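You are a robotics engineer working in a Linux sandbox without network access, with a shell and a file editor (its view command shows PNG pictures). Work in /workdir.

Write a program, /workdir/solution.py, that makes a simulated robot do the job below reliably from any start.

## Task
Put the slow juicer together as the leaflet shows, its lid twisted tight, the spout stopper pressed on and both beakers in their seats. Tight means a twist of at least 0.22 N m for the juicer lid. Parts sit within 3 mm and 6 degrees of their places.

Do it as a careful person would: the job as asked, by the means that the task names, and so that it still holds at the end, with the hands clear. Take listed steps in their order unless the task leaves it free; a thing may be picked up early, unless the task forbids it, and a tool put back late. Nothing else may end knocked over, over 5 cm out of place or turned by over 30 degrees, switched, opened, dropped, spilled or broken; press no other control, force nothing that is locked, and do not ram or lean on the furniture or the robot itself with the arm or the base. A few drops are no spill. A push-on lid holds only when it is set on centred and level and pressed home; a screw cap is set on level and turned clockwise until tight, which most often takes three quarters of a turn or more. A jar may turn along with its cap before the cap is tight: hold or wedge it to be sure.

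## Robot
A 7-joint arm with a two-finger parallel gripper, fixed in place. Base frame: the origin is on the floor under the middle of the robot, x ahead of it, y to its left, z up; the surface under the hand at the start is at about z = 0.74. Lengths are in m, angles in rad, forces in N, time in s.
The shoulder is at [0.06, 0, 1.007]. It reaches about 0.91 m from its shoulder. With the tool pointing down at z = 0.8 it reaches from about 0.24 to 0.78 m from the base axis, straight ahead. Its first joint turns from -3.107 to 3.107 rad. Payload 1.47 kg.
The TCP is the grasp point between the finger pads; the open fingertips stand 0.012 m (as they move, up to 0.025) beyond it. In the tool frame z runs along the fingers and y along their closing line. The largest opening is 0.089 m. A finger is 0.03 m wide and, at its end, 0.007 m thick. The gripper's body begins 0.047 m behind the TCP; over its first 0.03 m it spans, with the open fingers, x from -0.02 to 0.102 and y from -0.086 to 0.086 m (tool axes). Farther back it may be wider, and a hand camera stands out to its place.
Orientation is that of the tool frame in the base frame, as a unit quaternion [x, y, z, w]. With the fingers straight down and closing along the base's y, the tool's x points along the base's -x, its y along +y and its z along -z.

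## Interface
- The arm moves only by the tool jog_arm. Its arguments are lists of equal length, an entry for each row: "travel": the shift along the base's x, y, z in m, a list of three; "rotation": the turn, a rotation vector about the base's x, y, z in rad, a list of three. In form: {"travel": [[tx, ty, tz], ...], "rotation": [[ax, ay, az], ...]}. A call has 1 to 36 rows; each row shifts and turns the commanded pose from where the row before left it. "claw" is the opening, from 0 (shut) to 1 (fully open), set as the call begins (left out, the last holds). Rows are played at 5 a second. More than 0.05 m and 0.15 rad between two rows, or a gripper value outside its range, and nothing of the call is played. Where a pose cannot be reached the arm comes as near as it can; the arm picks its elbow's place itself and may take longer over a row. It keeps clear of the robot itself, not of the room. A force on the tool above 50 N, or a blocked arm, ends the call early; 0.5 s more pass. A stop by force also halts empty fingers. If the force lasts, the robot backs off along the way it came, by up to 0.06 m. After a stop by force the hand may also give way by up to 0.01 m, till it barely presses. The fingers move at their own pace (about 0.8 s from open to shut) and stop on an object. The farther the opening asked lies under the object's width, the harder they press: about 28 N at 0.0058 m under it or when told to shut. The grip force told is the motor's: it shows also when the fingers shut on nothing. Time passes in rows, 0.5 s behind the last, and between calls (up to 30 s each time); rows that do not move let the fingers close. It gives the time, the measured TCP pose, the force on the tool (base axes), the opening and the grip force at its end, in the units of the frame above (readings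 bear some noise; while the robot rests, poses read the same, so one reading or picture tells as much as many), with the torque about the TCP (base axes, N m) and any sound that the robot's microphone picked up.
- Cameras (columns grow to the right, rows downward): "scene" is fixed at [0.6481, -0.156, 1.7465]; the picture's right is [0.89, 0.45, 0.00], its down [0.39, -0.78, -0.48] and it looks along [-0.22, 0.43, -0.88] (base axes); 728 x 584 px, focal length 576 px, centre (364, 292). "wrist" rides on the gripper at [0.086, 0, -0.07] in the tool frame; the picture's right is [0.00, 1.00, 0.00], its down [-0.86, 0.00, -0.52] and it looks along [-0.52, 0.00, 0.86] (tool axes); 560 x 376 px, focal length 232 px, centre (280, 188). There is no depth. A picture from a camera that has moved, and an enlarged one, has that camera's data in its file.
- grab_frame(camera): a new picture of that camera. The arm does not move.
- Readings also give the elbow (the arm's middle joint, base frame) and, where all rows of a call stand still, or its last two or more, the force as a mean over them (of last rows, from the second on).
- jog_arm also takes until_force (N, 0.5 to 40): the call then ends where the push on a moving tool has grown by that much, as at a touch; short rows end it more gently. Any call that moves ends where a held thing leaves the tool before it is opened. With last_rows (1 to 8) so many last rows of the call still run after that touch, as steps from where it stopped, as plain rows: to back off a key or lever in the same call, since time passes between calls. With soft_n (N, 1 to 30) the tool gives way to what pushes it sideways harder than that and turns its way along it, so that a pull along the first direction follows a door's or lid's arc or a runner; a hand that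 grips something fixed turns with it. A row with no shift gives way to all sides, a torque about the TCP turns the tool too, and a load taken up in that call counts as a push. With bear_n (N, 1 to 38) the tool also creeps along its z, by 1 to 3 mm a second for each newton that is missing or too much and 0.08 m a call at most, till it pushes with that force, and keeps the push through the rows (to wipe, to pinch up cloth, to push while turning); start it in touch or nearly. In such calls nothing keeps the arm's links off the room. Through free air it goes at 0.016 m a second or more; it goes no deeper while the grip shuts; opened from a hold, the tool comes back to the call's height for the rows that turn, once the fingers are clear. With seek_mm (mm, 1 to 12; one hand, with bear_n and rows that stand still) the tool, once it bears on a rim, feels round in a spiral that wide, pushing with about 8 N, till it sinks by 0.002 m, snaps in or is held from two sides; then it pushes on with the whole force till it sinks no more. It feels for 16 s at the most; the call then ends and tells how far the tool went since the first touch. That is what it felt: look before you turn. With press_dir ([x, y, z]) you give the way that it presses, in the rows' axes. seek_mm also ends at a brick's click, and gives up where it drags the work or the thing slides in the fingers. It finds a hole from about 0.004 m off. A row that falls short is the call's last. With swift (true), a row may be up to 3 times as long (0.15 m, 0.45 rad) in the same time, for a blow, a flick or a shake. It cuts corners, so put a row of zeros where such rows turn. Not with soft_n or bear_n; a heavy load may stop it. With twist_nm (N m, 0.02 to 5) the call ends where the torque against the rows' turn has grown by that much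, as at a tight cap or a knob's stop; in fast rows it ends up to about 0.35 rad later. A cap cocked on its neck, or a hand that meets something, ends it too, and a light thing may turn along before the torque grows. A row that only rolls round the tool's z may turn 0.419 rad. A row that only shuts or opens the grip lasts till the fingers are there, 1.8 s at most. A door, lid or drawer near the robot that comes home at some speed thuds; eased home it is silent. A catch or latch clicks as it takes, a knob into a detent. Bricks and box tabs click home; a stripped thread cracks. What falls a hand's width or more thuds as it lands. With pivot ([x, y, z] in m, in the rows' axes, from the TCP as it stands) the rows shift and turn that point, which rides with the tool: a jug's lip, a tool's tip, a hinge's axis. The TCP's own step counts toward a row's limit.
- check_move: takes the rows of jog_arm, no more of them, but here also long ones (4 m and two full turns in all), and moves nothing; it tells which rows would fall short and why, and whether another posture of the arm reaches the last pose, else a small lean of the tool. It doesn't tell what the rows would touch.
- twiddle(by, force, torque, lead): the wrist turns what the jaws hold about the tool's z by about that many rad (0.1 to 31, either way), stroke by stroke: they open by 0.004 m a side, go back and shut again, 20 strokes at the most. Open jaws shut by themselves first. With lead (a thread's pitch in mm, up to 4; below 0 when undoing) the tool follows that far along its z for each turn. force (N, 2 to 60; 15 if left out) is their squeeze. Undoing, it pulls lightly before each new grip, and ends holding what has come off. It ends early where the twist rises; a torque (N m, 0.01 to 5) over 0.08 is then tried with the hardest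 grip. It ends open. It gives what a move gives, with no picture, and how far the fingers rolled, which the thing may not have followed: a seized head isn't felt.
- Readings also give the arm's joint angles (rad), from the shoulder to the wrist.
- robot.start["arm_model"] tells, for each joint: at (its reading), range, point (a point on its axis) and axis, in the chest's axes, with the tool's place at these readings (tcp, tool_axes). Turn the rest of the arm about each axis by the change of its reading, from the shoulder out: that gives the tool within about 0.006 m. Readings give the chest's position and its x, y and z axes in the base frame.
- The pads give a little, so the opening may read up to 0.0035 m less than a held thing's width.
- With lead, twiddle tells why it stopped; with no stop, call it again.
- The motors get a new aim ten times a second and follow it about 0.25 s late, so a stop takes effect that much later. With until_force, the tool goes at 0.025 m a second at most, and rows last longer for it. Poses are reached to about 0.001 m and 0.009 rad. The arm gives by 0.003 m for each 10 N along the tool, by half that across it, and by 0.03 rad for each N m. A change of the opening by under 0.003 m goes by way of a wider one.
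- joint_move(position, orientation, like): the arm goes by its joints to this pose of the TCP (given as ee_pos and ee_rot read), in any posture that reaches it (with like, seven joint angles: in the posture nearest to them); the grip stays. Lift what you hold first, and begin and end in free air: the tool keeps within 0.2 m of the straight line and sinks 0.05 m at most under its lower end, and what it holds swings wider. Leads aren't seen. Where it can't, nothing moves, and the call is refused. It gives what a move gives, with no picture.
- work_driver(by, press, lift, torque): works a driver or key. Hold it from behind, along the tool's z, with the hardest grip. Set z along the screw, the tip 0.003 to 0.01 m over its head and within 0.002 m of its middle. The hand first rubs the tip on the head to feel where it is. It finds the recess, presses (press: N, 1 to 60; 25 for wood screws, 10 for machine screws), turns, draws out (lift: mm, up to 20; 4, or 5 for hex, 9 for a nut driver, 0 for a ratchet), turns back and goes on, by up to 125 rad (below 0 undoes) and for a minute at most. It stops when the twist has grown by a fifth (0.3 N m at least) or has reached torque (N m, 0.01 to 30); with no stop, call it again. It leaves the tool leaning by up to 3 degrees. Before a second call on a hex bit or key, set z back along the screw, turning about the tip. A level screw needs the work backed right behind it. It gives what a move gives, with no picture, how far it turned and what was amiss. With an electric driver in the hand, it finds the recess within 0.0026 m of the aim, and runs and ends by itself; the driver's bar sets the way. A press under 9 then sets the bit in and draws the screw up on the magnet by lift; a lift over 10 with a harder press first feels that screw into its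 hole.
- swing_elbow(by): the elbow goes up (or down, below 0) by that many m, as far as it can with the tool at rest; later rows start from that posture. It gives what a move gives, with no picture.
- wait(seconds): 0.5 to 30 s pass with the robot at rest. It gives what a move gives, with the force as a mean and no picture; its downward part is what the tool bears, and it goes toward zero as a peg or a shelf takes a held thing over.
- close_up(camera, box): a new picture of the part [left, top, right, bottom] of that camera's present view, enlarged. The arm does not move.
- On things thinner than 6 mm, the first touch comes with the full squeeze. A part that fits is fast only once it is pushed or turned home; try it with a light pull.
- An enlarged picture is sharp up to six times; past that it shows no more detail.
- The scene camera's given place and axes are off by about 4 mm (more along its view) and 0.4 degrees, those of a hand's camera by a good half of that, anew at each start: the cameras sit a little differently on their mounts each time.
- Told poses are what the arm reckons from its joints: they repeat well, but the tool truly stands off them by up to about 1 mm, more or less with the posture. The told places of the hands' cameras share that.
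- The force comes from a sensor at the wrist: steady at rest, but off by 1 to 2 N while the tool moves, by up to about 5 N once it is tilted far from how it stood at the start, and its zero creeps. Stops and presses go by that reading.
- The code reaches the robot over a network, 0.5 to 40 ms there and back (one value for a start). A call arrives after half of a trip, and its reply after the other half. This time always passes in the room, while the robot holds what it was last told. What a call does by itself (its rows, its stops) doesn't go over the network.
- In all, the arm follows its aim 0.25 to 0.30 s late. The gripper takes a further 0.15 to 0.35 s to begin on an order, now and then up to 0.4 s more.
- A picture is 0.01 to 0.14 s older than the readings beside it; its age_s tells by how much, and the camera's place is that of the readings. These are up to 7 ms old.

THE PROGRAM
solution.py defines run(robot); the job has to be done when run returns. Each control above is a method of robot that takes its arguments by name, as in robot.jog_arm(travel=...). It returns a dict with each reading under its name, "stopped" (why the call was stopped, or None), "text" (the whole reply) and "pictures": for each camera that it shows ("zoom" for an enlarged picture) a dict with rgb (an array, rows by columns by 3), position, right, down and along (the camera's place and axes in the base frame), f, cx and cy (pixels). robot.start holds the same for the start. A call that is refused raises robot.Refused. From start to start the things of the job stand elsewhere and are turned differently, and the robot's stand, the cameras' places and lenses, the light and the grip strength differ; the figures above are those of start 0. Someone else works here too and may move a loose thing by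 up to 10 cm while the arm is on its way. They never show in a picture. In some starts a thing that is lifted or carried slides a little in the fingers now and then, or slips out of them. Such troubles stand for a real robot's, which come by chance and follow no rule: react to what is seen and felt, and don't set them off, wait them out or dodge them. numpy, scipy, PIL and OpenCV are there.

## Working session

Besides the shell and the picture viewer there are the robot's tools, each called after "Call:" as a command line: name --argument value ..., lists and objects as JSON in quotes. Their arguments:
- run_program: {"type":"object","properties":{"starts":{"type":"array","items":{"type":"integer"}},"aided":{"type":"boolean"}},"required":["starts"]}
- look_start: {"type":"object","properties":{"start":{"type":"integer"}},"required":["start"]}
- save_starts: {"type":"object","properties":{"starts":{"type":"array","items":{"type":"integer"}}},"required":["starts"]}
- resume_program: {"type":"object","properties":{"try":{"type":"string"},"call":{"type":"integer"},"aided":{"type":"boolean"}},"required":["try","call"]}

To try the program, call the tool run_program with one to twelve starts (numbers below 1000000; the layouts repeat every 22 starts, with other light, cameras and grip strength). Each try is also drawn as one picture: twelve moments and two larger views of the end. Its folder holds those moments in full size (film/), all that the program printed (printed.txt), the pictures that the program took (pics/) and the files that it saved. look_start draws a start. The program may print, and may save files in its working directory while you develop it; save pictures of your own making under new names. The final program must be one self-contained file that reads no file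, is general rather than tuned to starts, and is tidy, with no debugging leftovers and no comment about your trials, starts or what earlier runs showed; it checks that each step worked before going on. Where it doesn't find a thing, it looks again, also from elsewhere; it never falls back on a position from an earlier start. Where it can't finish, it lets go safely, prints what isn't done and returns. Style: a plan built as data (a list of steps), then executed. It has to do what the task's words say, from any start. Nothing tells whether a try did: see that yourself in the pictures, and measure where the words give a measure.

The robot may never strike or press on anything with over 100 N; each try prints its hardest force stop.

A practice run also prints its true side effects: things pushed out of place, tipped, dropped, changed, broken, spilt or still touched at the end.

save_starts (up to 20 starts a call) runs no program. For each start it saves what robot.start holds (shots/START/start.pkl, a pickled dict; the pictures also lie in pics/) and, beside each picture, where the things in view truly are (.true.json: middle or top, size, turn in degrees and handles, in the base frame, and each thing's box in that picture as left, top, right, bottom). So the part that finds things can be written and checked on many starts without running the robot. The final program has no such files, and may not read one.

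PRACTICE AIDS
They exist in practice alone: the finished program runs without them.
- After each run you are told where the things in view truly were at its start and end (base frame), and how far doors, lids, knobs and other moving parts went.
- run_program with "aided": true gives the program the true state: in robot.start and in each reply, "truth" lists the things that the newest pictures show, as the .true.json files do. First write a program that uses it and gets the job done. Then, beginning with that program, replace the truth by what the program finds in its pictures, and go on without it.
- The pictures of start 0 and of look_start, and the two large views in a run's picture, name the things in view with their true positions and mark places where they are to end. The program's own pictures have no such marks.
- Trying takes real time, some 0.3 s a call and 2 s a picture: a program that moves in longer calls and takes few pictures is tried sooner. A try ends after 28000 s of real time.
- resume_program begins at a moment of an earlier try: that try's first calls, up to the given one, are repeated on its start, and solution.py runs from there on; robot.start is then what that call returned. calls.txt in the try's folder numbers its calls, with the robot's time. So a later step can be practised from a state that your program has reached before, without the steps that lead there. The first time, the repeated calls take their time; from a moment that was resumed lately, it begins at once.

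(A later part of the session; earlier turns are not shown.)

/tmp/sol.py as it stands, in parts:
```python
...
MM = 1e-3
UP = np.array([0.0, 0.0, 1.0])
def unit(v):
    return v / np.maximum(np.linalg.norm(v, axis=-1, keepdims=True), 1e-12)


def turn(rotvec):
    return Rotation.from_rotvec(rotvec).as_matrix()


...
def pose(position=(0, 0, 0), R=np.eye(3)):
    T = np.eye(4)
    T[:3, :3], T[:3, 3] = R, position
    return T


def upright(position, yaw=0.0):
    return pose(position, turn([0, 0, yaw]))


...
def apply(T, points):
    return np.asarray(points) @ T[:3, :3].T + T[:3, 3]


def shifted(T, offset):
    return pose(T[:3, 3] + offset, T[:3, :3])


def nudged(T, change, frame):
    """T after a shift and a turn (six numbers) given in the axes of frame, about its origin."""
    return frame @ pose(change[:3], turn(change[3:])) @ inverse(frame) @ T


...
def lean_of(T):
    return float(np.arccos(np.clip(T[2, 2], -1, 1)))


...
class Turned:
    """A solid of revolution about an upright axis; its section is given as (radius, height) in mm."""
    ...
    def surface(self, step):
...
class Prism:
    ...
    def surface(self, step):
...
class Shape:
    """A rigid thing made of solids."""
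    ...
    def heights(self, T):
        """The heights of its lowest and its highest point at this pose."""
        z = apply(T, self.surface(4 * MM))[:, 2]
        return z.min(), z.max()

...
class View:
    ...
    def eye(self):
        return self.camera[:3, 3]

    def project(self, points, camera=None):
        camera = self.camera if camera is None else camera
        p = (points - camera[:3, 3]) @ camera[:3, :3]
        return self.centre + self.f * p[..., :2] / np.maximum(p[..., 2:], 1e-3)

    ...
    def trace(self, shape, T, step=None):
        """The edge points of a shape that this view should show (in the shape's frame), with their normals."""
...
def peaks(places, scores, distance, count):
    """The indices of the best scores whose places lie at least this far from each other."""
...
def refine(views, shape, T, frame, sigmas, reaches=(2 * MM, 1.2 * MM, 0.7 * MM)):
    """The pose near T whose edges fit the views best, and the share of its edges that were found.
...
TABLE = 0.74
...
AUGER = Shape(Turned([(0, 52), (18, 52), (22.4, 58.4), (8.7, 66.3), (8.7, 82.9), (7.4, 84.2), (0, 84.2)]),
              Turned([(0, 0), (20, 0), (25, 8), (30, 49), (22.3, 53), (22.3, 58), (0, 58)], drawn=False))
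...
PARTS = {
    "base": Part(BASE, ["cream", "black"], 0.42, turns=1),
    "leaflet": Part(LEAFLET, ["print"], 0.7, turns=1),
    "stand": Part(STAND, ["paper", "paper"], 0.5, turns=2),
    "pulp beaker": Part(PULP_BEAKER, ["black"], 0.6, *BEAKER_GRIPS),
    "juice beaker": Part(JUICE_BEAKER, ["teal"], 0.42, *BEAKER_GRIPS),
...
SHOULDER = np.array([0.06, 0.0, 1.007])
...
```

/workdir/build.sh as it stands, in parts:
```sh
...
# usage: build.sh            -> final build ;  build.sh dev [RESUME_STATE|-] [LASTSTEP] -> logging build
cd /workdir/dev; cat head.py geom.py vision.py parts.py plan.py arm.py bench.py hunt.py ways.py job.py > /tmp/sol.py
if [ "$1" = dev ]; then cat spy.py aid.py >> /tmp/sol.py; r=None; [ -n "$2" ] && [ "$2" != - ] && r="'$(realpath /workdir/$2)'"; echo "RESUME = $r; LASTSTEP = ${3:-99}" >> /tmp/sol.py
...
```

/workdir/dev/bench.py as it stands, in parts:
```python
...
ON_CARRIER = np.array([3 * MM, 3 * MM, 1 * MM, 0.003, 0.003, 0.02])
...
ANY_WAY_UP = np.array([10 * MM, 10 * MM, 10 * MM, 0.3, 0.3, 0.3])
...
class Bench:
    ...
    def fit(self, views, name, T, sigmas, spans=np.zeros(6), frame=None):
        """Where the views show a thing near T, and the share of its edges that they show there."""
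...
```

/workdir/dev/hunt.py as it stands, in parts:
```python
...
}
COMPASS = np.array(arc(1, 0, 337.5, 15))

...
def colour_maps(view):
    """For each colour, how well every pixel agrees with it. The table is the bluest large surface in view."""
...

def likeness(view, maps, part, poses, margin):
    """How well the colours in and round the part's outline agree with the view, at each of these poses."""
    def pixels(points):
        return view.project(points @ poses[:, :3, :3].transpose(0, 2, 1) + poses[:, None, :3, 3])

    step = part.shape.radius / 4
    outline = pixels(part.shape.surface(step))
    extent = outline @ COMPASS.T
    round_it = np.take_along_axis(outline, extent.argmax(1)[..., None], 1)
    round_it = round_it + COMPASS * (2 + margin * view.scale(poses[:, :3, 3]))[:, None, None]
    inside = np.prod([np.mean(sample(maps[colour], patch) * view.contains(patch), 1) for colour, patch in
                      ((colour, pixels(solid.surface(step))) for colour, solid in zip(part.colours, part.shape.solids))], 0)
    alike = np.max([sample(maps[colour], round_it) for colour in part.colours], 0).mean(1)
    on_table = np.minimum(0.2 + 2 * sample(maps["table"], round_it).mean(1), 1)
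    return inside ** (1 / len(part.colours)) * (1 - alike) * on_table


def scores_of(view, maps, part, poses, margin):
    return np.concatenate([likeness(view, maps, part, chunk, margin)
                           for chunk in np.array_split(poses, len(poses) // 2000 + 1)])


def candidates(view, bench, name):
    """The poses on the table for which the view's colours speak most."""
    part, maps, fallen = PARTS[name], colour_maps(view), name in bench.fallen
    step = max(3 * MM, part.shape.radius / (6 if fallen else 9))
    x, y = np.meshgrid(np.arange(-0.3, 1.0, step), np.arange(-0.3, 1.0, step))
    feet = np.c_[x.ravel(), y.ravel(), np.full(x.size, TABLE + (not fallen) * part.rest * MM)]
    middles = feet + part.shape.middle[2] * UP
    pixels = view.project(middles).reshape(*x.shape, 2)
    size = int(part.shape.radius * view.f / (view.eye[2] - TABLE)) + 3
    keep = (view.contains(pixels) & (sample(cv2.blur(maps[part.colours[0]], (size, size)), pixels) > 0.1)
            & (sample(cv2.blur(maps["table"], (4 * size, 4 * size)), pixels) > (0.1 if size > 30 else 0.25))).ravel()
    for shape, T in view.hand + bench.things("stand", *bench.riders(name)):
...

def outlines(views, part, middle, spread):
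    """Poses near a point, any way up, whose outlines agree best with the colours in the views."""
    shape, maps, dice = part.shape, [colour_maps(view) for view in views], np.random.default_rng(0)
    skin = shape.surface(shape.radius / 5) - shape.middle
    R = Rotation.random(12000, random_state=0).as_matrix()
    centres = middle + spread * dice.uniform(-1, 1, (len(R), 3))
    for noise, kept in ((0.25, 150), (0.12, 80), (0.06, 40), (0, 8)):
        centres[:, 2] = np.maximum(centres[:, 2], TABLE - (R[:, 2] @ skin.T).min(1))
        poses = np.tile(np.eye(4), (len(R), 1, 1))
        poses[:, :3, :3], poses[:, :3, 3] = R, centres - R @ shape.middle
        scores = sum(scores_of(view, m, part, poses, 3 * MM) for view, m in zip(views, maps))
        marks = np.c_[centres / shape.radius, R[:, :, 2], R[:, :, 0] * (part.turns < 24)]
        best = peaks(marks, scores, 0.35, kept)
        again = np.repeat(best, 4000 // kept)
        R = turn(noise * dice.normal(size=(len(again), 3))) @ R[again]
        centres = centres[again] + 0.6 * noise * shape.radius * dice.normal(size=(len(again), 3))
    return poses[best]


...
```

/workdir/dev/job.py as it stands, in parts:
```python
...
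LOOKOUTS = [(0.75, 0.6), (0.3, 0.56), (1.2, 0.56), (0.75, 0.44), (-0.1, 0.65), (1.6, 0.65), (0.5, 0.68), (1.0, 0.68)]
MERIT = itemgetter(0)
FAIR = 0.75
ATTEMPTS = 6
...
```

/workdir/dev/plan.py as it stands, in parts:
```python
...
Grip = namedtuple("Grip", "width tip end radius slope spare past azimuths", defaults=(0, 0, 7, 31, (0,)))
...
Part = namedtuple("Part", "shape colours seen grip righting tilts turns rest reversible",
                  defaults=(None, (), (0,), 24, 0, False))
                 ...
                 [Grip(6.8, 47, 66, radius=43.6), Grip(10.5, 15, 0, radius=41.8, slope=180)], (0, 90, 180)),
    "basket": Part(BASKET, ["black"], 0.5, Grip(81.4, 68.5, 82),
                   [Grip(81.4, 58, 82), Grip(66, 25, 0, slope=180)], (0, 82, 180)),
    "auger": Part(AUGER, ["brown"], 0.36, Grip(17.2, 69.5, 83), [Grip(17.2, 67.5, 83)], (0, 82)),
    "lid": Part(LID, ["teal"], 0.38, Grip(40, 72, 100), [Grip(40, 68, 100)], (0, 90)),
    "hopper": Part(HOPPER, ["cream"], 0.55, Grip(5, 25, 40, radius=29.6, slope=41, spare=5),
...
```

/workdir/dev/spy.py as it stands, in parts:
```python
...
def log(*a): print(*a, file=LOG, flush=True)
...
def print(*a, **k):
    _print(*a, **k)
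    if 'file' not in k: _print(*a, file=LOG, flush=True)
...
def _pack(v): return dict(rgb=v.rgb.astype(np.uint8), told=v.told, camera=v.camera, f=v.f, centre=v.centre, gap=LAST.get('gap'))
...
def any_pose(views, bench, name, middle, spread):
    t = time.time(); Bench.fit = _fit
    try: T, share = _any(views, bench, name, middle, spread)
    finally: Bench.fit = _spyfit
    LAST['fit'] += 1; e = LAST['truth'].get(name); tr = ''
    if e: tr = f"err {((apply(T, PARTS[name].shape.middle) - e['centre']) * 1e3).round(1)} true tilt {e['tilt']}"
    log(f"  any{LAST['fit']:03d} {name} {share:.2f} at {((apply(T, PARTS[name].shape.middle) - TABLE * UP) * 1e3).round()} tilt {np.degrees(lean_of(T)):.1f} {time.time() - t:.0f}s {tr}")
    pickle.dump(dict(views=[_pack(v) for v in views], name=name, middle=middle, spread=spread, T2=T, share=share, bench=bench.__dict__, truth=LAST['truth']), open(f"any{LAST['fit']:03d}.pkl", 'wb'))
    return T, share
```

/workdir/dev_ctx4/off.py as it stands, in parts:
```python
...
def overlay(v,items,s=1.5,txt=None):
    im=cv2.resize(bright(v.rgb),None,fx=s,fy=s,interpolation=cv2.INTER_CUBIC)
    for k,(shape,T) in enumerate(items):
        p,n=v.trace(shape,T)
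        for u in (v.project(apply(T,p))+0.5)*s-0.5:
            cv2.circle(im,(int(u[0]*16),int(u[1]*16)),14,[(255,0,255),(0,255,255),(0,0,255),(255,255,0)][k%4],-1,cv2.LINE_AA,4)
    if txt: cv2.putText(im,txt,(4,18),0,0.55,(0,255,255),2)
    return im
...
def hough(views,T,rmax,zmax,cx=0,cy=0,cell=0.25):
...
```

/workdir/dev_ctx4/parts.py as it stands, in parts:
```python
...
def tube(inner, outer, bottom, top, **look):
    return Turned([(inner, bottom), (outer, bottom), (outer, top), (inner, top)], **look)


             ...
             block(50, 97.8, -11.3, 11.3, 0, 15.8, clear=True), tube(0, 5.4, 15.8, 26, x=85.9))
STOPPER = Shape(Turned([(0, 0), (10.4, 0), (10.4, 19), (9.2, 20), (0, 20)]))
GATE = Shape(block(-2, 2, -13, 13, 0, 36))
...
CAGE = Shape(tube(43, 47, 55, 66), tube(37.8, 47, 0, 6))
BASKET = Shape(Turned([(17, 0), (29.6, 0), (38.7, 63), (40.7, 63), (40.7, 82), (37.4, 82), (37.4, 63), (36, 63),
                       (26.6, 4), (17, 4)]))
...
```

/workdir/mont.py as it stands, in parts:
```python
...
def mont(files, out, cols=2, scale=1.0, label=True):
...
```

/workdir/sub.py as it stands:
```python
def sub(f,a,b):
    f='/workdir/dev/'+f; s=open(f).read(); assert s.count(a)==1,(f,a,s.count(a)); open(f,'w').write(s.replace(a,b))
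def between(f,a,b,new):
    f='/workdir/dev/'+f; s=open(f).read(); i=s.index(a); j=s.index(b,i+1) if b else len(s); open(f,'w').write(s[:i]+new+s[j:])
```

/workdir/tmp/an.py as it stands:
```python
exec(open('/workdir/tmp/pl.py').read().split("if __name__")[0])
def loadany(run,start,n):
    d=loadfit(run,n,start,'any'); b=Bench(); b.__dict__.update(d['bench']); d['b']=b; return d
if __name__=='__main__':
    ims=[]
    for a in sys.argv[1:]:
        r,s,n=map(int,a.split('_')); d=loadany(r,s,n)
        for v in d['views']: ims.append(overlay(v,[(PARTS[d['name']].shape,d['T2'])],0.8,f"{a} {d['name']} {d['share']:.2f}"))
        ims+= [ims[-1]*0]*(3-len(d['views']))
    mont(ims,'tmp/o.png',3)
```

View /workdir/tmp/o.png

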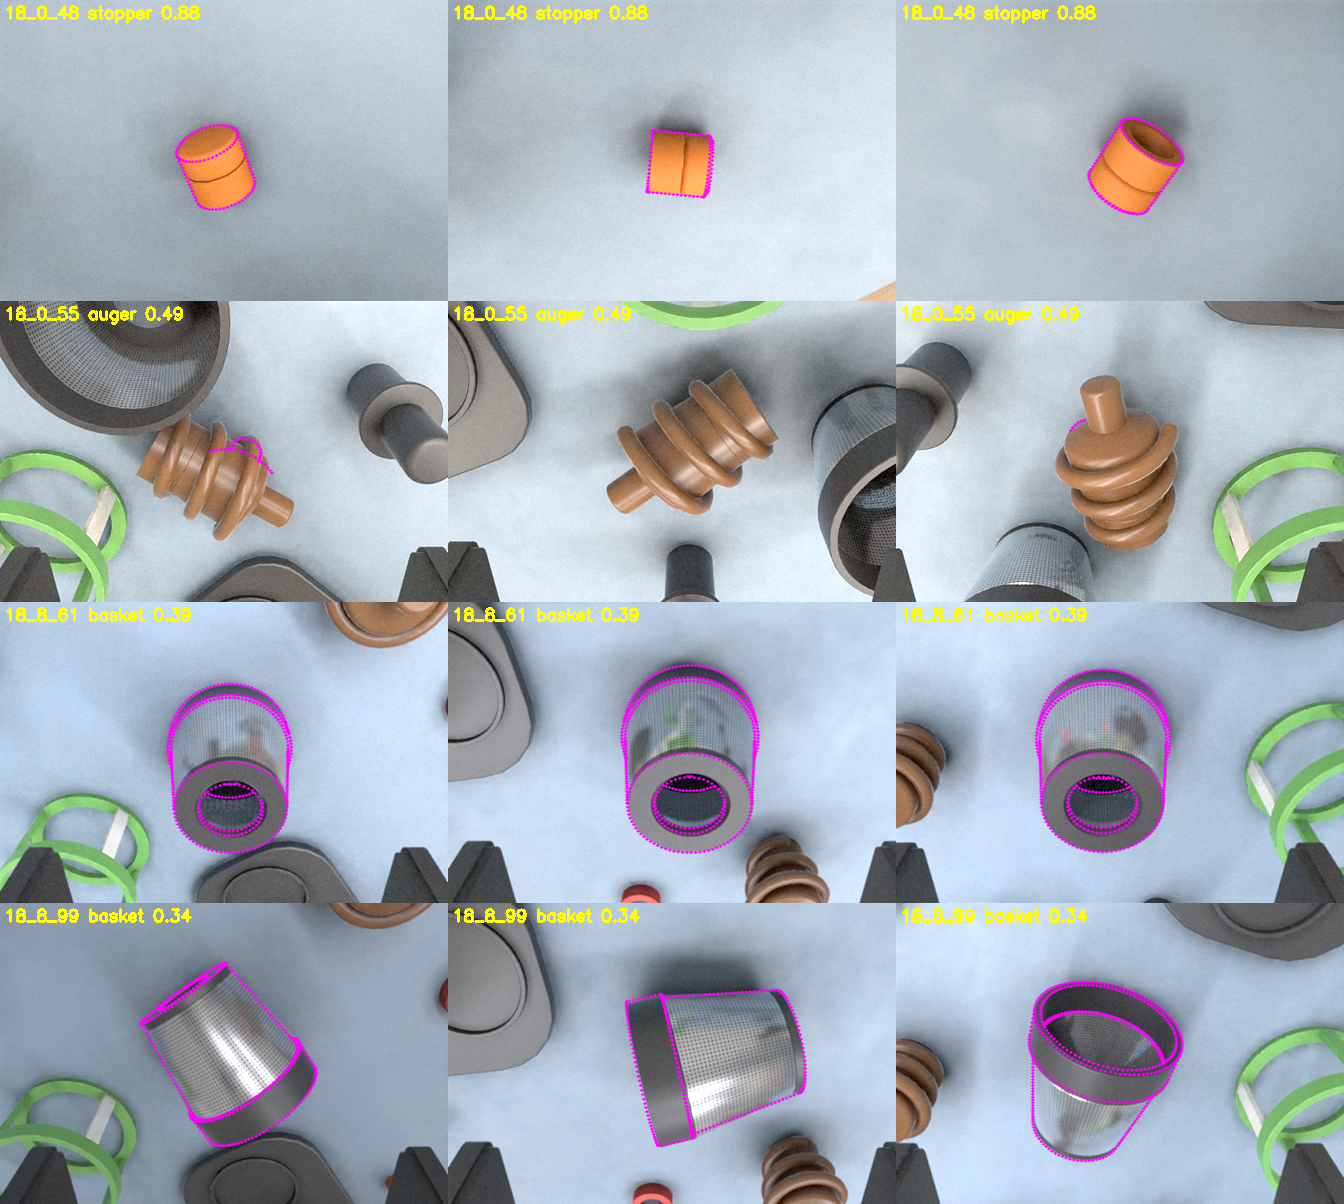

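```bash
cd /workdir; cat > tmp/t1.py <<'EOF'
exec(open('/workdir/tmp/an.py').read().split("if __name__=='__main__':\n    ims")[0])
def show(d,T,rmax,zmax):
    r,z,H=hough(d['views'],T,rmax,zmax)
    from scipy.ndimage import maximum_filter
    i,j=np.nonzero((H==maximum_filter(H,5))&(H>0.25*H.max())); o=np.argsort(-H[i,j])[:12]
    print(d['name'],[(round(r[j[k]]*1e3,1),round(z[i[k]]*1e3,1),round(float(H[i[k],j[k]]),2)) for k in o])
d=loadany(18,0,48); show(d,d['T2'],14,24); print(d['T2'][:3,2])
d=loadany(18,8,108); show(d,d['T2'],46,86)
d=loadany(18,8,76); show(d,d['T2'],46,86)
d=loadany(18,0,55)
PARTS['auger']=PARTS['auger']._replace(colours=['brown','brown'])
for g in outlines(d['views'],PARTS['auger'],d['middle'],d['spread'])[:4]:
    T,s=d['b'].fit(d['views'],'auger',g,ANY_WAY_UP,np.array([3*MM]*3+[0]*3),g@pose(AUGER.middle))
    print(np.degrees(lean_of(g)),np.degrees(lean_of(T)),s,(apply(T,AUGER.middle)-d['truth']['auger']['centre'])*1e3)
    if s>0.4: show(d,T,36,88); break
EOF
python tmp/t1.py 2>&1 | sed 's/np.float64//g'
```

```text
stopper [((9.8), (0.0), 0.61), ((9.0), (20.0), 0.43), ((4.0), (0.0), 0.3), ((2.5), (0.0), 0.3), ((9.2), (10.8), 0.26), ((1.2), (21.0), 0.23), ((3.0), (20.8), 0.23), ((1.0), (11.2), 0.17), ((6.8), (12.2), 0.16)]
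[ 0.05 -1.    0.01]
basket [((40.2), (82.0), 0.39), ((29.8), (0.5), 0.35), ((40.0), (62.0), 0.28), ((2.8), (60.0), 0.26), ((5.8), (84.0), 0.26), ((1.0), (60.0), 0.25), ((4.2), (60.2), 0.25), ((1.8), (60.5), 0.25), ((12.8), (60.2), 0.25), ((8.5), (60.5), 0.24), ((10.5), (60.2), 0.24), ((6.8), (60.5), 0.24)]
basket [((29.8), (0.8), 0.56), ((19.0), (0.2), 0.52), ((30.8), (2.5), 0.49), ((16.8), (4.2), 0.48), ((39.5), (65.5), 0.3), ((40.8), (81.5), 0.27), ((40.5), (62.2), 0.24), ((43.8), (71.8), 0.22), ((27.2), (10.0), 0.22), ((24.5), (14.5), 0.21), ((23.5), (13.0), 0.19), ((25.5), (8.2), 0.18)]
122.9191393082607 123.54732613822262 0.3410300612449646 [ 1.7  -1.52  0.54]
97.31702520618218 95.51716245081121 0.4327854514122009 [ 4.42 -0.36  1.8 ]
auger [((2.0), (4.0), 0.27), ((9.8), (87.8), 0.24), ((8.2), (5.2), 0.23), ((9.2), (5.5), 0.22), ((6.0), (3.5), 0.22), ((5.5), (39.8), 0.22), ((1.0), (19.5), 0.21), ((2.8), (41.5), 0.2), ((6.8), (39.2), 0.2), ((12.2), (17.0), 0.19), ((1.0), (42.5), 0.19), ((4.8), (20.0), 0.18)]
```

```bash
cd /workdir; cat > tmp/t1.py <<'EOF'
exec(open('/workdir/tmp/an.py').read().split("if __name__=='__main__':\n    ims")[0])
d=loadany(18,0,55)
A=Shape(AUGER.solids[0],Turned([(0,0),(19.5,0),(22.4,58),(0,58)]))
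PARTS['auger']=P=PARTS['auger']._replace(colours=['brown','brown'],shape=A)
G=outlines(d['views'],P,d['middle'],d['spread']); best=None
for g in G[:5]:
    T,s=d['b'].fit(d['views'],'auger',g,ANY_WAY_UP,np.array([3*MM]*3+[0]*3),g@pose(A.middle))
    print(np.degrees(lean_of(g)),np.degrees(lean_of(T)),s,(apply(T,A.middle)-d['truth']['auger']['centre'])*1e3)
    if best is None or s>best[0]: best=s,T
ims=[overlay(v,[(A,best[1]),(A,G[0])],1)[40:340,100:460] for v in d['views']]+[cv2.cvtColor(np.uint8(colour_maps(v)['brown']*255),8)[40:340,100:460] for v in d['views']]
mont(ims,'tmp/o.png',3)
EOF
python tmp/t1.py 2>&1 | sed 's/np.float64//g'
```

```text
88.92672144247997 86.43709328962393 0.3901941180229187 [-0.64  0.03 -2.64]
119.74007332592171 120.55590448392653 0.22930318117141724 [-0.89 -1.59 -1.01]
84.5779932561128 85.31953778344216 0.30145150423049927 [-0.02 -3.48 -1.82]
103.8825077172145 103.55162500411338 0.25327369570732117 [ 2.18 -6.05 -3.13]
101.60366938907131 101.34231922262205 0.28445470333099365 [5.12 0.01 0.35]
```

View /workdir/tmp/o.png

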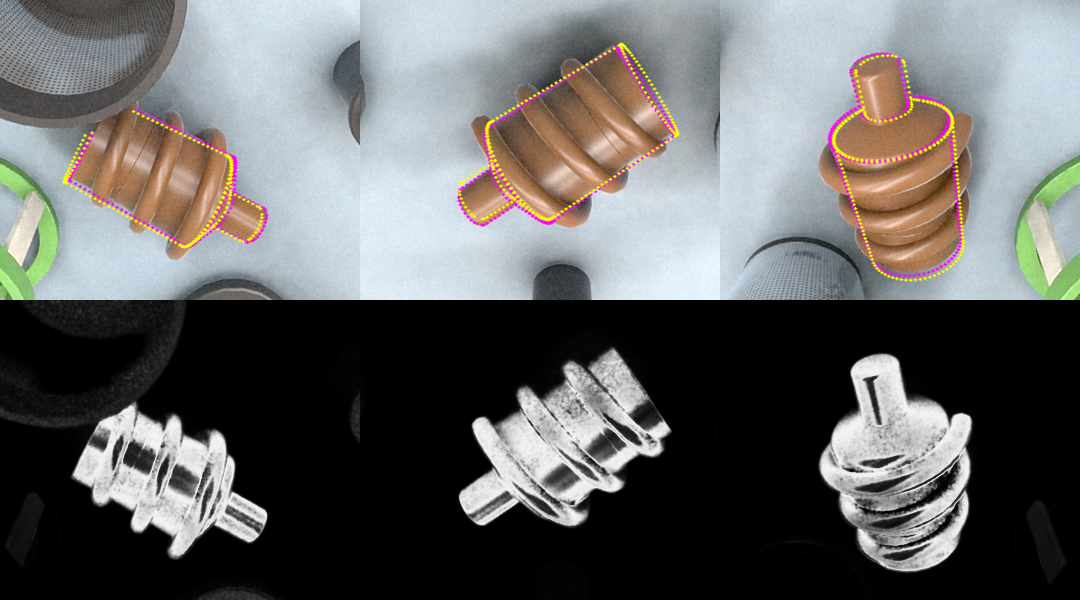

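```bash
cd /workdir; cat > tmp/ed4.py <<'EOF'
from sub import *
sub('parts.py', "STOPPER = Shape(Turned([(0, 0), (10.4, 0), (10.4, 19), (9.2, 20), (0, 20)]))",
    "STOPPER = Shape(Turned([(0, 11), (7.6, 11), (7.6, 0), (10.4, 0), (10.4, 19), (9.2, 20), (0, 20)]))")
between('parts.py', 'BASKET = ', 'LID = ', '''BASKET = Shape(tube(37.4, 40.7, 62.5, 82), Turned([(18, 0), (29.6, 0), (30.2, 4), (18, 4)]),
               Turned([(27, 2), (29.9, 2), (38.7, 64), (36, 64)]))
AUGER = Shape(Turned([(0, 52), (18, 52), (22.4, 58.4), (8.7, 66.3), (8.7, 82.9), (7.4, 84.2), (0, 84.2)]),
              Turned([(0, 0), (19.5, 0), (22, 56), (0, 56)]),
              Turned([(0, 5), (25, 5), (30, 49), (22.3, 53), (22.3, 58), (0, 58)], drawn=False))
''')
sub('plan.py', 'Part(BASKET, ["black"]', 'Part(BASKET, ["black", "black"]')
sub('plan.py', 'Part(AUGER, ["brown"]', 'Part(AUGER, ["brown", "brown"]')
sub('plan.py', '(0, 82, 180)', '(0, 80, 180)')
sub('plan.py', '(0, 82)),', '(0, 84)),')
sub('plan.py', '[Grip(40, 68, 100)], (0, 90))', '[Grip(40, 68, 100)], (0, 94))')
sub('hunt.py', '''def likeness(''', '''def unexplained(view, bench, name):
    """The colour maps without the hand and the known things that share a colour with this one."""
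    maps, known = dict(colour_maps(view)), np.zeros(view.rgb.shape[:2], np.uint8)
    alike = [(PARTS[other].shape, T) for other, T in bench.poses.items()
             if other != name and other not in bench.lost and set(PARTS[other].colours) & set(PARTS[name].colours)]
    for shape, T in alike + view.hand:
        for solid in shape.solids:
            points = apply(T, solid.surface(5 * MM))
            points = points[(points - view.eye) @ view.camera[:3, 2] > 0.03]
            if len(points) > 2:
                cv2.fillConvexPoly(known, cv2.convexHull(np.int32(view.project(points))), 1)
    for colour in PARTS[name].colours:
        maps[colour] = np.where(cv2.dilate(known, np.ones((3, 3))), np.minimum(maps[colour], 0.2), maps[colour])
    return maps


def likeness(''')
sub('hunt.py', '''    part, maps, fallen = PARTS[name], colour_maps(view), name in bench.fallen
''', '''    part, fallen = PARTS[name], name in bench.fallen
    maps = unexplained(view, bench, name) if fallen else colour_maps(view)
''')
sub('hunt.py', '''def outlines(views, part, middle, spread):''', '''def outlines(views, bench, name, middle, spread):''')
sub('hunt.py', '''    shape, maps, dice = part.shape, [colour_maps(view) for view in views], np.random.default_rng(0)
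''', '''    part, dice = PARTS[name], np.random.default_rng(0)
    shape, maps = part.shape, [unexplained(view, bench, name) for view in views]
''')
sub('hunt.py', "outlines(views, part, middle, spread):\n        for T", "outlines(views, bench, name, middle, spread):\n        for T")
EOF
PYTHONPATH=. python tmp/ed4.py
cat > tmp/t2.py <<'EOF'
exec(open('/workdir/tmp/an.py').read().split("if __name__=='__main__':\n    ims")[0])
for a in sys.argv[1:]:
    r,s,n=map(int,a.split('_')); d=loadany(r,s,n); name=d['name']; part=PARTS[name]; V=d['views']; b=d['b']; t=time.time()
    over=nudged(np.eye(4), np.r_[0,0,0,np.pi,0,0], pose(part.shape.middle)); maps=[unexplained(v,b,name) for v in V]; R=[]
    for g in outlines(V,b,name,d['middle'],d['spread']):
        for T in (g,g@over):
            T,sh=b.fit(V,name,T,ANY_WAY_UP,np.array([3*MM]*3+[0]*3),T@pose(part.shape.middle))
            one=[refine([v],part.shape,T,T,np.r_[[1*MM]*3,[.01]*3],(1.2*MM,.7*MM))[1] for v in V]; cnt=[len(v.trace(part.shape,T)[0]) for v in V]
            col=np.mean([likeness(v,m,part,T[None],3*MM)[0] for v,m in zip(V,maps)])
            R.append((sh,np.average(one,weights=np.array(cnt)+1),sum(cnt),col,T))
    R.sort(key=lambda x:-(x[1]-.15)*x[2]); B=R[0]; e=d['truth'].get(name)
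    W=[x for x in R if x[4][:3,2]@B[4][:3,2]<.95 ][:1]
    f=lambda x:f"sh {x[0]:.2f} one {x[1]:.2f} n {x[2]} col {x[3]:.2f} tilt {np.degrees(lean_of(x[4])):.0f}"
    print(a,name[:8],f(B),'| true',(e['tilt'],round(np.linalg.norm(apply(B[4],part.shape.middle)-e['centre'])*1e3)) if e else '','| next',*[f(x) for x in W],flush=True)
EOF
(python tmp/t2.py 18_0_48 18_0_55 18_0_58 18_0_64 18_8_39 18_8_40 18_8_53 18_8_54 18_8_55 18_8_61 18_8_63 18_8_67 18_8_72 > tmp/a.txt &  python tmp/t2.py 18_8_93 18_8_99 18_8_102 18_8_106 18_8_111 18_8_122 18_8_123 18_8_132 18_8_147 18_8_168 18_8_178 18_8_182 > tmp/b.txt; wait); cat tmp/a.txt tmp/b.txt
```

```text
18_0_48 stopper sh 0.87 one 0.87 n 382 col 0.73 tilt 89 | true (90, 3) | next sh 0.75 one 0.75 n 356 col 0.70 tilt 91
18_0_55 auger sh 0.36 one 0.37 n 485 col 0.49 tilt 95 | true (84, 5) | next sh 0.32 one 0.32 n 473 col 0.53 tilt 84
18_0_58 cage sh 0.61 one 0.62 n 1939 col 0.84 tilt 0 | true (0, 3) | next sh 0.25 one 0.27 n 1854 col 0.68 tilt 179
18_0_64 cage sh 0.44 one 0.57 n 1931 col 0.81 tilt 1 | true (0, 3) | next sh 0.23 one 0.24 n 1852 col 0.68 tilt 177
18_8_39 pusher sh 0.31 one 0.31 n 511 col 0.15 tilt 71 | true (84, 151) | next sh 0.33 one 0.33 n 446 col 0.15 tilt 59
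18_8_40 pusher sh 0.63 one 0.60 n 632 col 0.71 tilt 84 | true (84, 2) | next sh 0.29 one 0.29 n 631 col 0.55 tilt 95
18_8_53 basket sh 0.17 one 0.18 n 1082 col 0.17 tilt 117 | true (80, 126) | next sh 0.16 one 0.15 n 1140 col 0.12 tilt 63
18_8_54 basket sh 0.24 one 0.25 n 1122 col 0.15 tilt 166 | true (80, 238) | next sh 0.20 one 0.21 n 1190 col 0.12 tilt 172
18_8_55 basket sh 0.22 one 0.22 n 1268 col 0.34 tilt 98 | true (80, 7) | next sh 0.20 one 0.21 n 1323 col 0.50 tilt 82
18_8_61 basket sh 0.44 one 0.46 n 1354 col 0.48 tilt 179 | true  | next sh 0.19 one 0.18 n 1383 col 0.31 tilt 155
18_8_63 basket sh 0.21 one 0.21 n 1364 col 0.37 tilt 174 | true  | next sh 0.20 one 0.20 n 1346 col 0.32 tilt 163
18_8_67 basket sh 0.50 one 0.51 n 1355 col 0.47 tilt 180 | true  | next sh 0.19 one 0.19 n 1362 col 0.30 tilt 157
18_8_72 basket sh 0.47 one 0.51 n 1354 col 0.49 tilt 180 | true  | next sh 0.17 one 0.16 n 1228 col 0.24 tilt 69
18_8_93 basket sh 0.28 one 0.31 n 1147 col 0.55 tilt 78 | true (80, 2) | next sh 0.19 one 0.20 n 1310 col 0.41 tilt 92
18_8_99 basket sh 0.23 one 0.23 n 1196 col 0.44 tilt 69 | true (80, 7) | next sh 0.20 one 0.20 n 1143 col 0.31 tilt 101
18_8_102 basket sh 0.30 one 0.30 n 1131 col 0.55 tilt 76 | true (80, 3) | next sh 0.20 one 0.19 n 1305 col 0.42 tilt 94
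18_8_106 basket sh 0.22 one 0.21 n 1356 col 0.34 tilt 162 | true (80, 25) | next sh 0.18 one 0.19 n 1415 col 0.34 tilt 23
18_8_111 basket sh 0.22 one 0.21 n 1148 col 0.42 tilt 83 | true (80, 9) | next sh 0.21 one 0.21 n 1135 col 0.54 tilt 81
18_8_122 juice be sh 0.40 one 0.48 n 1310 col 0.72 tilt 86 | true (87, 2) | next sh 0.24 one 0.23 n 1299 col 0.59 tilt 94
18_8_123 juice be sh 0.15 one 0.16 n 1314 col 0.12 tilt 82 | true (87, 600) | next sh 0.13 one 0.14 n 1333 col 0.12 tilt 98
18_8_132 juice be sh 0.31 one 0.37 n 1309 col 0.71 tilt 87 | true (87, 2) | next sh 0.21 one 0.22 n 1316 col 0.59 tilt 94
18_8_147 juice be sh 0.35 one 0.38 n 1318 col 0.57 tilt 178 | true (180, 2) | next sh 0.16 one 0.17 n 1325 col 0.40 tilt 2
18_8_168 lid sh 0.42 one 0.47 n 2012 col 0.63 tilt 95 | true (94, 2) | next sh 0.16 one 0.15 n 2020 col 0.33 tilt 72
18_8_178 sieve sh 0.63 one 0.74 n 1459 col 0.68 tilt 1 | true (0, 2) | next sh 0.34 one 0.34 n 1085 col 0.60 tilt 176
18_8_182 hopper sh 0.64 one 0.72 n 629 col 0.86 tilt 63 | true (64, 1) | next sh 0.15 one 0.16 n 697 col 0.68 tilt 84
```

```bash
cd /workdir; cat > tmp/ed5.py <<'EOF'
from sub import *
between('hunt.py', 'def outlines', None, '''def outlines(views, bench, name, middle, spread):
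    """Poses near a point, any way up, whose outlines agree best with the colours in the views, if they agree at all."""
    part, dice = PARTS[name], np.random.default_rng(0)
    shape, maps = part.shape, [unexplained(view, bench, name) for view in views]
    skin = shape.surface(shape.radius / 5) - shape.middle
    R = Rotation.random(12000, random_state=0).as_matrix()
    centres = middle + spread * dice.uniform(-1, 1, (len(R), 3))
    for noise, kept in ((0.25, 150), (0.12, 80), (0.06, 40), (0, 5)):
        centres[:, 2] = np.maximum(centres[:, 2], TABLE - (R[:, 2] @ skin.T).min(1))
        poses = np.tile(np.eye(4), (len(R), 1, 1))
        poses[:, :3, :3], poses[:, :3, 3] = R, centres - R @ shape.middle
        scores = np.mean([scores_of(view, m, part, poses, 3 * MM) for view, m in zip(views, maps)], 0)
        marks = np.c_[centres / shape.radius, R[:, :, 2], R[:, :, 0] * (part.turns < 24)]
        best = peaks(marks, scores, 0.35, kept)
        again = np.repeat(best, 4000 // kept)
        R = turn(noise * dice.normal(size=(len(again), 3))) @ R[again]
        centres = centres[again] + 0.6 * noise * shape.radius * dice.normal(size=(len(again), 3))
    return [poses[i] for i in best if scores[i] > 0.25]


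def laid_down(shape, T, tilt):
    """T with its axis brought to this tilt and its lowest point on the table."""
    hinge = unit(np.cross(UP, T[:3, 2] + 1e-6))
    T = nudged(T, np.r_[0, 0, 0, hinge * (tilt - lean_of(T))], pose(apply(T, shape.middle)))
    return shifted(T, (TABLE - shape.heights(T)[0]) * UP)


def any_pose(views, bench, name, middle, spread):
    """The pose near a point, any way up, that the views speak for most, and the share of its edges that they show."""
    part, shape = PARTS[name], PARTS[name].shape
    over_end = nudged(np.eye(4), np.r_[0, 0, 0, np.pi, 0, 0], pose(shape.middle))

    def resting(T):
        return min(np.radians(part.tilts), key=lambda tilt: abs(tilt - lean_of(T)))

    def improved(T, spans):
        frame = pose(apply(T, shape.middle)) if spans[5] else T @ pose(shape.middle)
        T, _ = bench.fit(views, name, T, ANY_WAY_UP, np.array(spans), frame)
        share = np.mean([refine([view], shape, T, T, ON_CARRIER / 2)[1] for view in views])
        return (share - 0.15) * sum(len(view.trace(shape, T)[0]) for view in views), share, T

    fits = []
    for T in (guess @ way for guess in outlines(views, bench, name, middle, spread) for way in (np.eye(4), over_end)):
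        fits.append(improved(T, [5 * MM, 5 * MM, 5 * MM, 0.12, 0.12, 0]))
        if shape.heights(T)[0] < TABLE + 0.01:
            fits.append(improved(laid_down(shape, T, resting(T)), [7 * MM, 7 * MM, 3 * MM, 0, 0, 0.2]))
    if not fits:
        return None, 0
    _, share, T = max(fits, key=MERIT)
    if part.reversible and T[:3, 2] @ (UP + 0.5 * unit(SHOULDER - T[:3, 3]) * [1, 1, 0]) < 0:
        T = T @ over_end
    if shape.heights(T)[0] < TABLE + 5 * MM:
        T = laid_down(shape, T, resting(T) if abs(resting(T) - lean_of(T)) < 0.06 else lean_of(T))
    return T @ upright((0, 0, 0), np.arctan2(-T[2, 1], -T[2, 0]) * (part.turns == 24)), share
''')
sub('job.py', 'MERIT = itemgetter(0)\n', '')
sub('hunt.py', 'COMPASS = ', 'MERIT = itemgetter(0)\nCOMPASS = ')
sub('spy.py', "    LAST['fit'] += 1; e = LAST['truth'].get(name); tr = ''\n", "    LAST['fit'] += 1; e = LAST['truth'].get(name); tr = ''\n    if T is None: log(f\"  any{LAST['fit']:03d} {name} nothing at\", (middle * 1e3).round()); pickle.dump(dict(views=[_pack(v) for v in views], name=name, middle=middle, spread=spread, T2=np.eye(4), share=share, bench=bench.__dict__, truth=LAST['truth']), open(f\"any{LAST['fit']:03d}.pkl\", 'wb')); return T, share\n")
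EOF
PYTHONPATH=. python tmp/ed5.py
cat > tmp/t2.py <<'EOF'
exec(open('/workdir/tmp/an.py').read().split("if __name__=='__main__':\n    ims")[0])
for a in sys.argv[1:]:
    r,s,n=map(int,a.split('_')); d=loadany(r,s,n); name=d['name']; part=PARTS[name]; t=time.time()
    T,sh=any_pose(d['views'],d['b'],name,d['middle'],d['spread']); e=d['truth'].get(name)
    if T is None: print(a,name,'nothing'); continue
    print(a,name[:8],f"merit {sh/part.seen:.2f} tilt {np.degrees(lean_of(T)):.0f}",'| true',(e['tilt'],((apply(T,part.shape.middle)-e['centre'])*1e3).round()) if e else '',f'{time.time()-t:.0f}s',flush=True)
EOF
(python tmp/t2.py 18_0_48 18_0_55 18_0_64 18_8_39 18_8_40 18_8_53 18_8_54 18_8_55 18_8_61 18_8_63  > tmp/a.txt &  python tmp/t2.py 18_8_93 18_8_99 18_8_102 18_8_106 18_8_111 18_8_123 18_8_132 18_8_147 18_8_168 18_8_182 > tmp/b.txt; wait); cat tmp/a.txt tmp/b.txt
```

```text
18_0_48 stopper merit 1.43 tilt 90 | true (90, array([-0.,  1., -1.])) 17s
18_0_55 auger merit 1.38 tilt 84 | true (84, array([-1.,  0.,  0.])) 21s
18_0_64 cage merit 1.47 tilt 0 | true (0, array([-1.,  1.,  0.])) 36s
18_8_39 pusher nothing
18_8_40 pusher merit 1.26 tilt 84 | true (84, array([ 1.,  0., -1.])) 24s
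18_8_53 basket nothing
18_8_54 basket nothing
18_8_55 basket merit 1.11 tilt 80 | true (80, array([1., 0., 1.])) 31s
18_8_61 basket merit 0.94 tilt 180 | true  32s
18_8_63 basket merit 1.00 tilt 180 | true  32s
18_8_93 basket merit 0.94 tilt 80 | true (80, array([ 2.,  0., -1.])) 33s
18_8_99 basket merit 0.96 tilt 80 | true (80, array([ 2.,  0., -1.])) 32s
18_8_102 basket merit 0.92 tilt 80 | true (80, array([ 2.,  0., -1.])) 33s
18_8_106 basket merit 0.43 tilt 163 | true (80, array([-11.,  16.,  14.])) 35s
18_8_111 basket merit 0.89 tilt 80 | true (80, array([ 2.,  0., -1.])) 29s
18_8_123 juice beaker nothing
18_8_132 juice be merit 1.23 tilt 87 | true (87, array([ 2.,  0., -0.])) 26s
18_8_147 juice be merit 1.44 tilt 180 | true (180, array([ 2., -0.,  0.])) 24s
18_8_168 lid merit 1.30 tilt 94 | true (94, array([2., 1., 0.])) 26s
18_8_182 hopper merit 1.30 tilt 63 | true (64, array([ 1., -0.,  1.])) 24s
```

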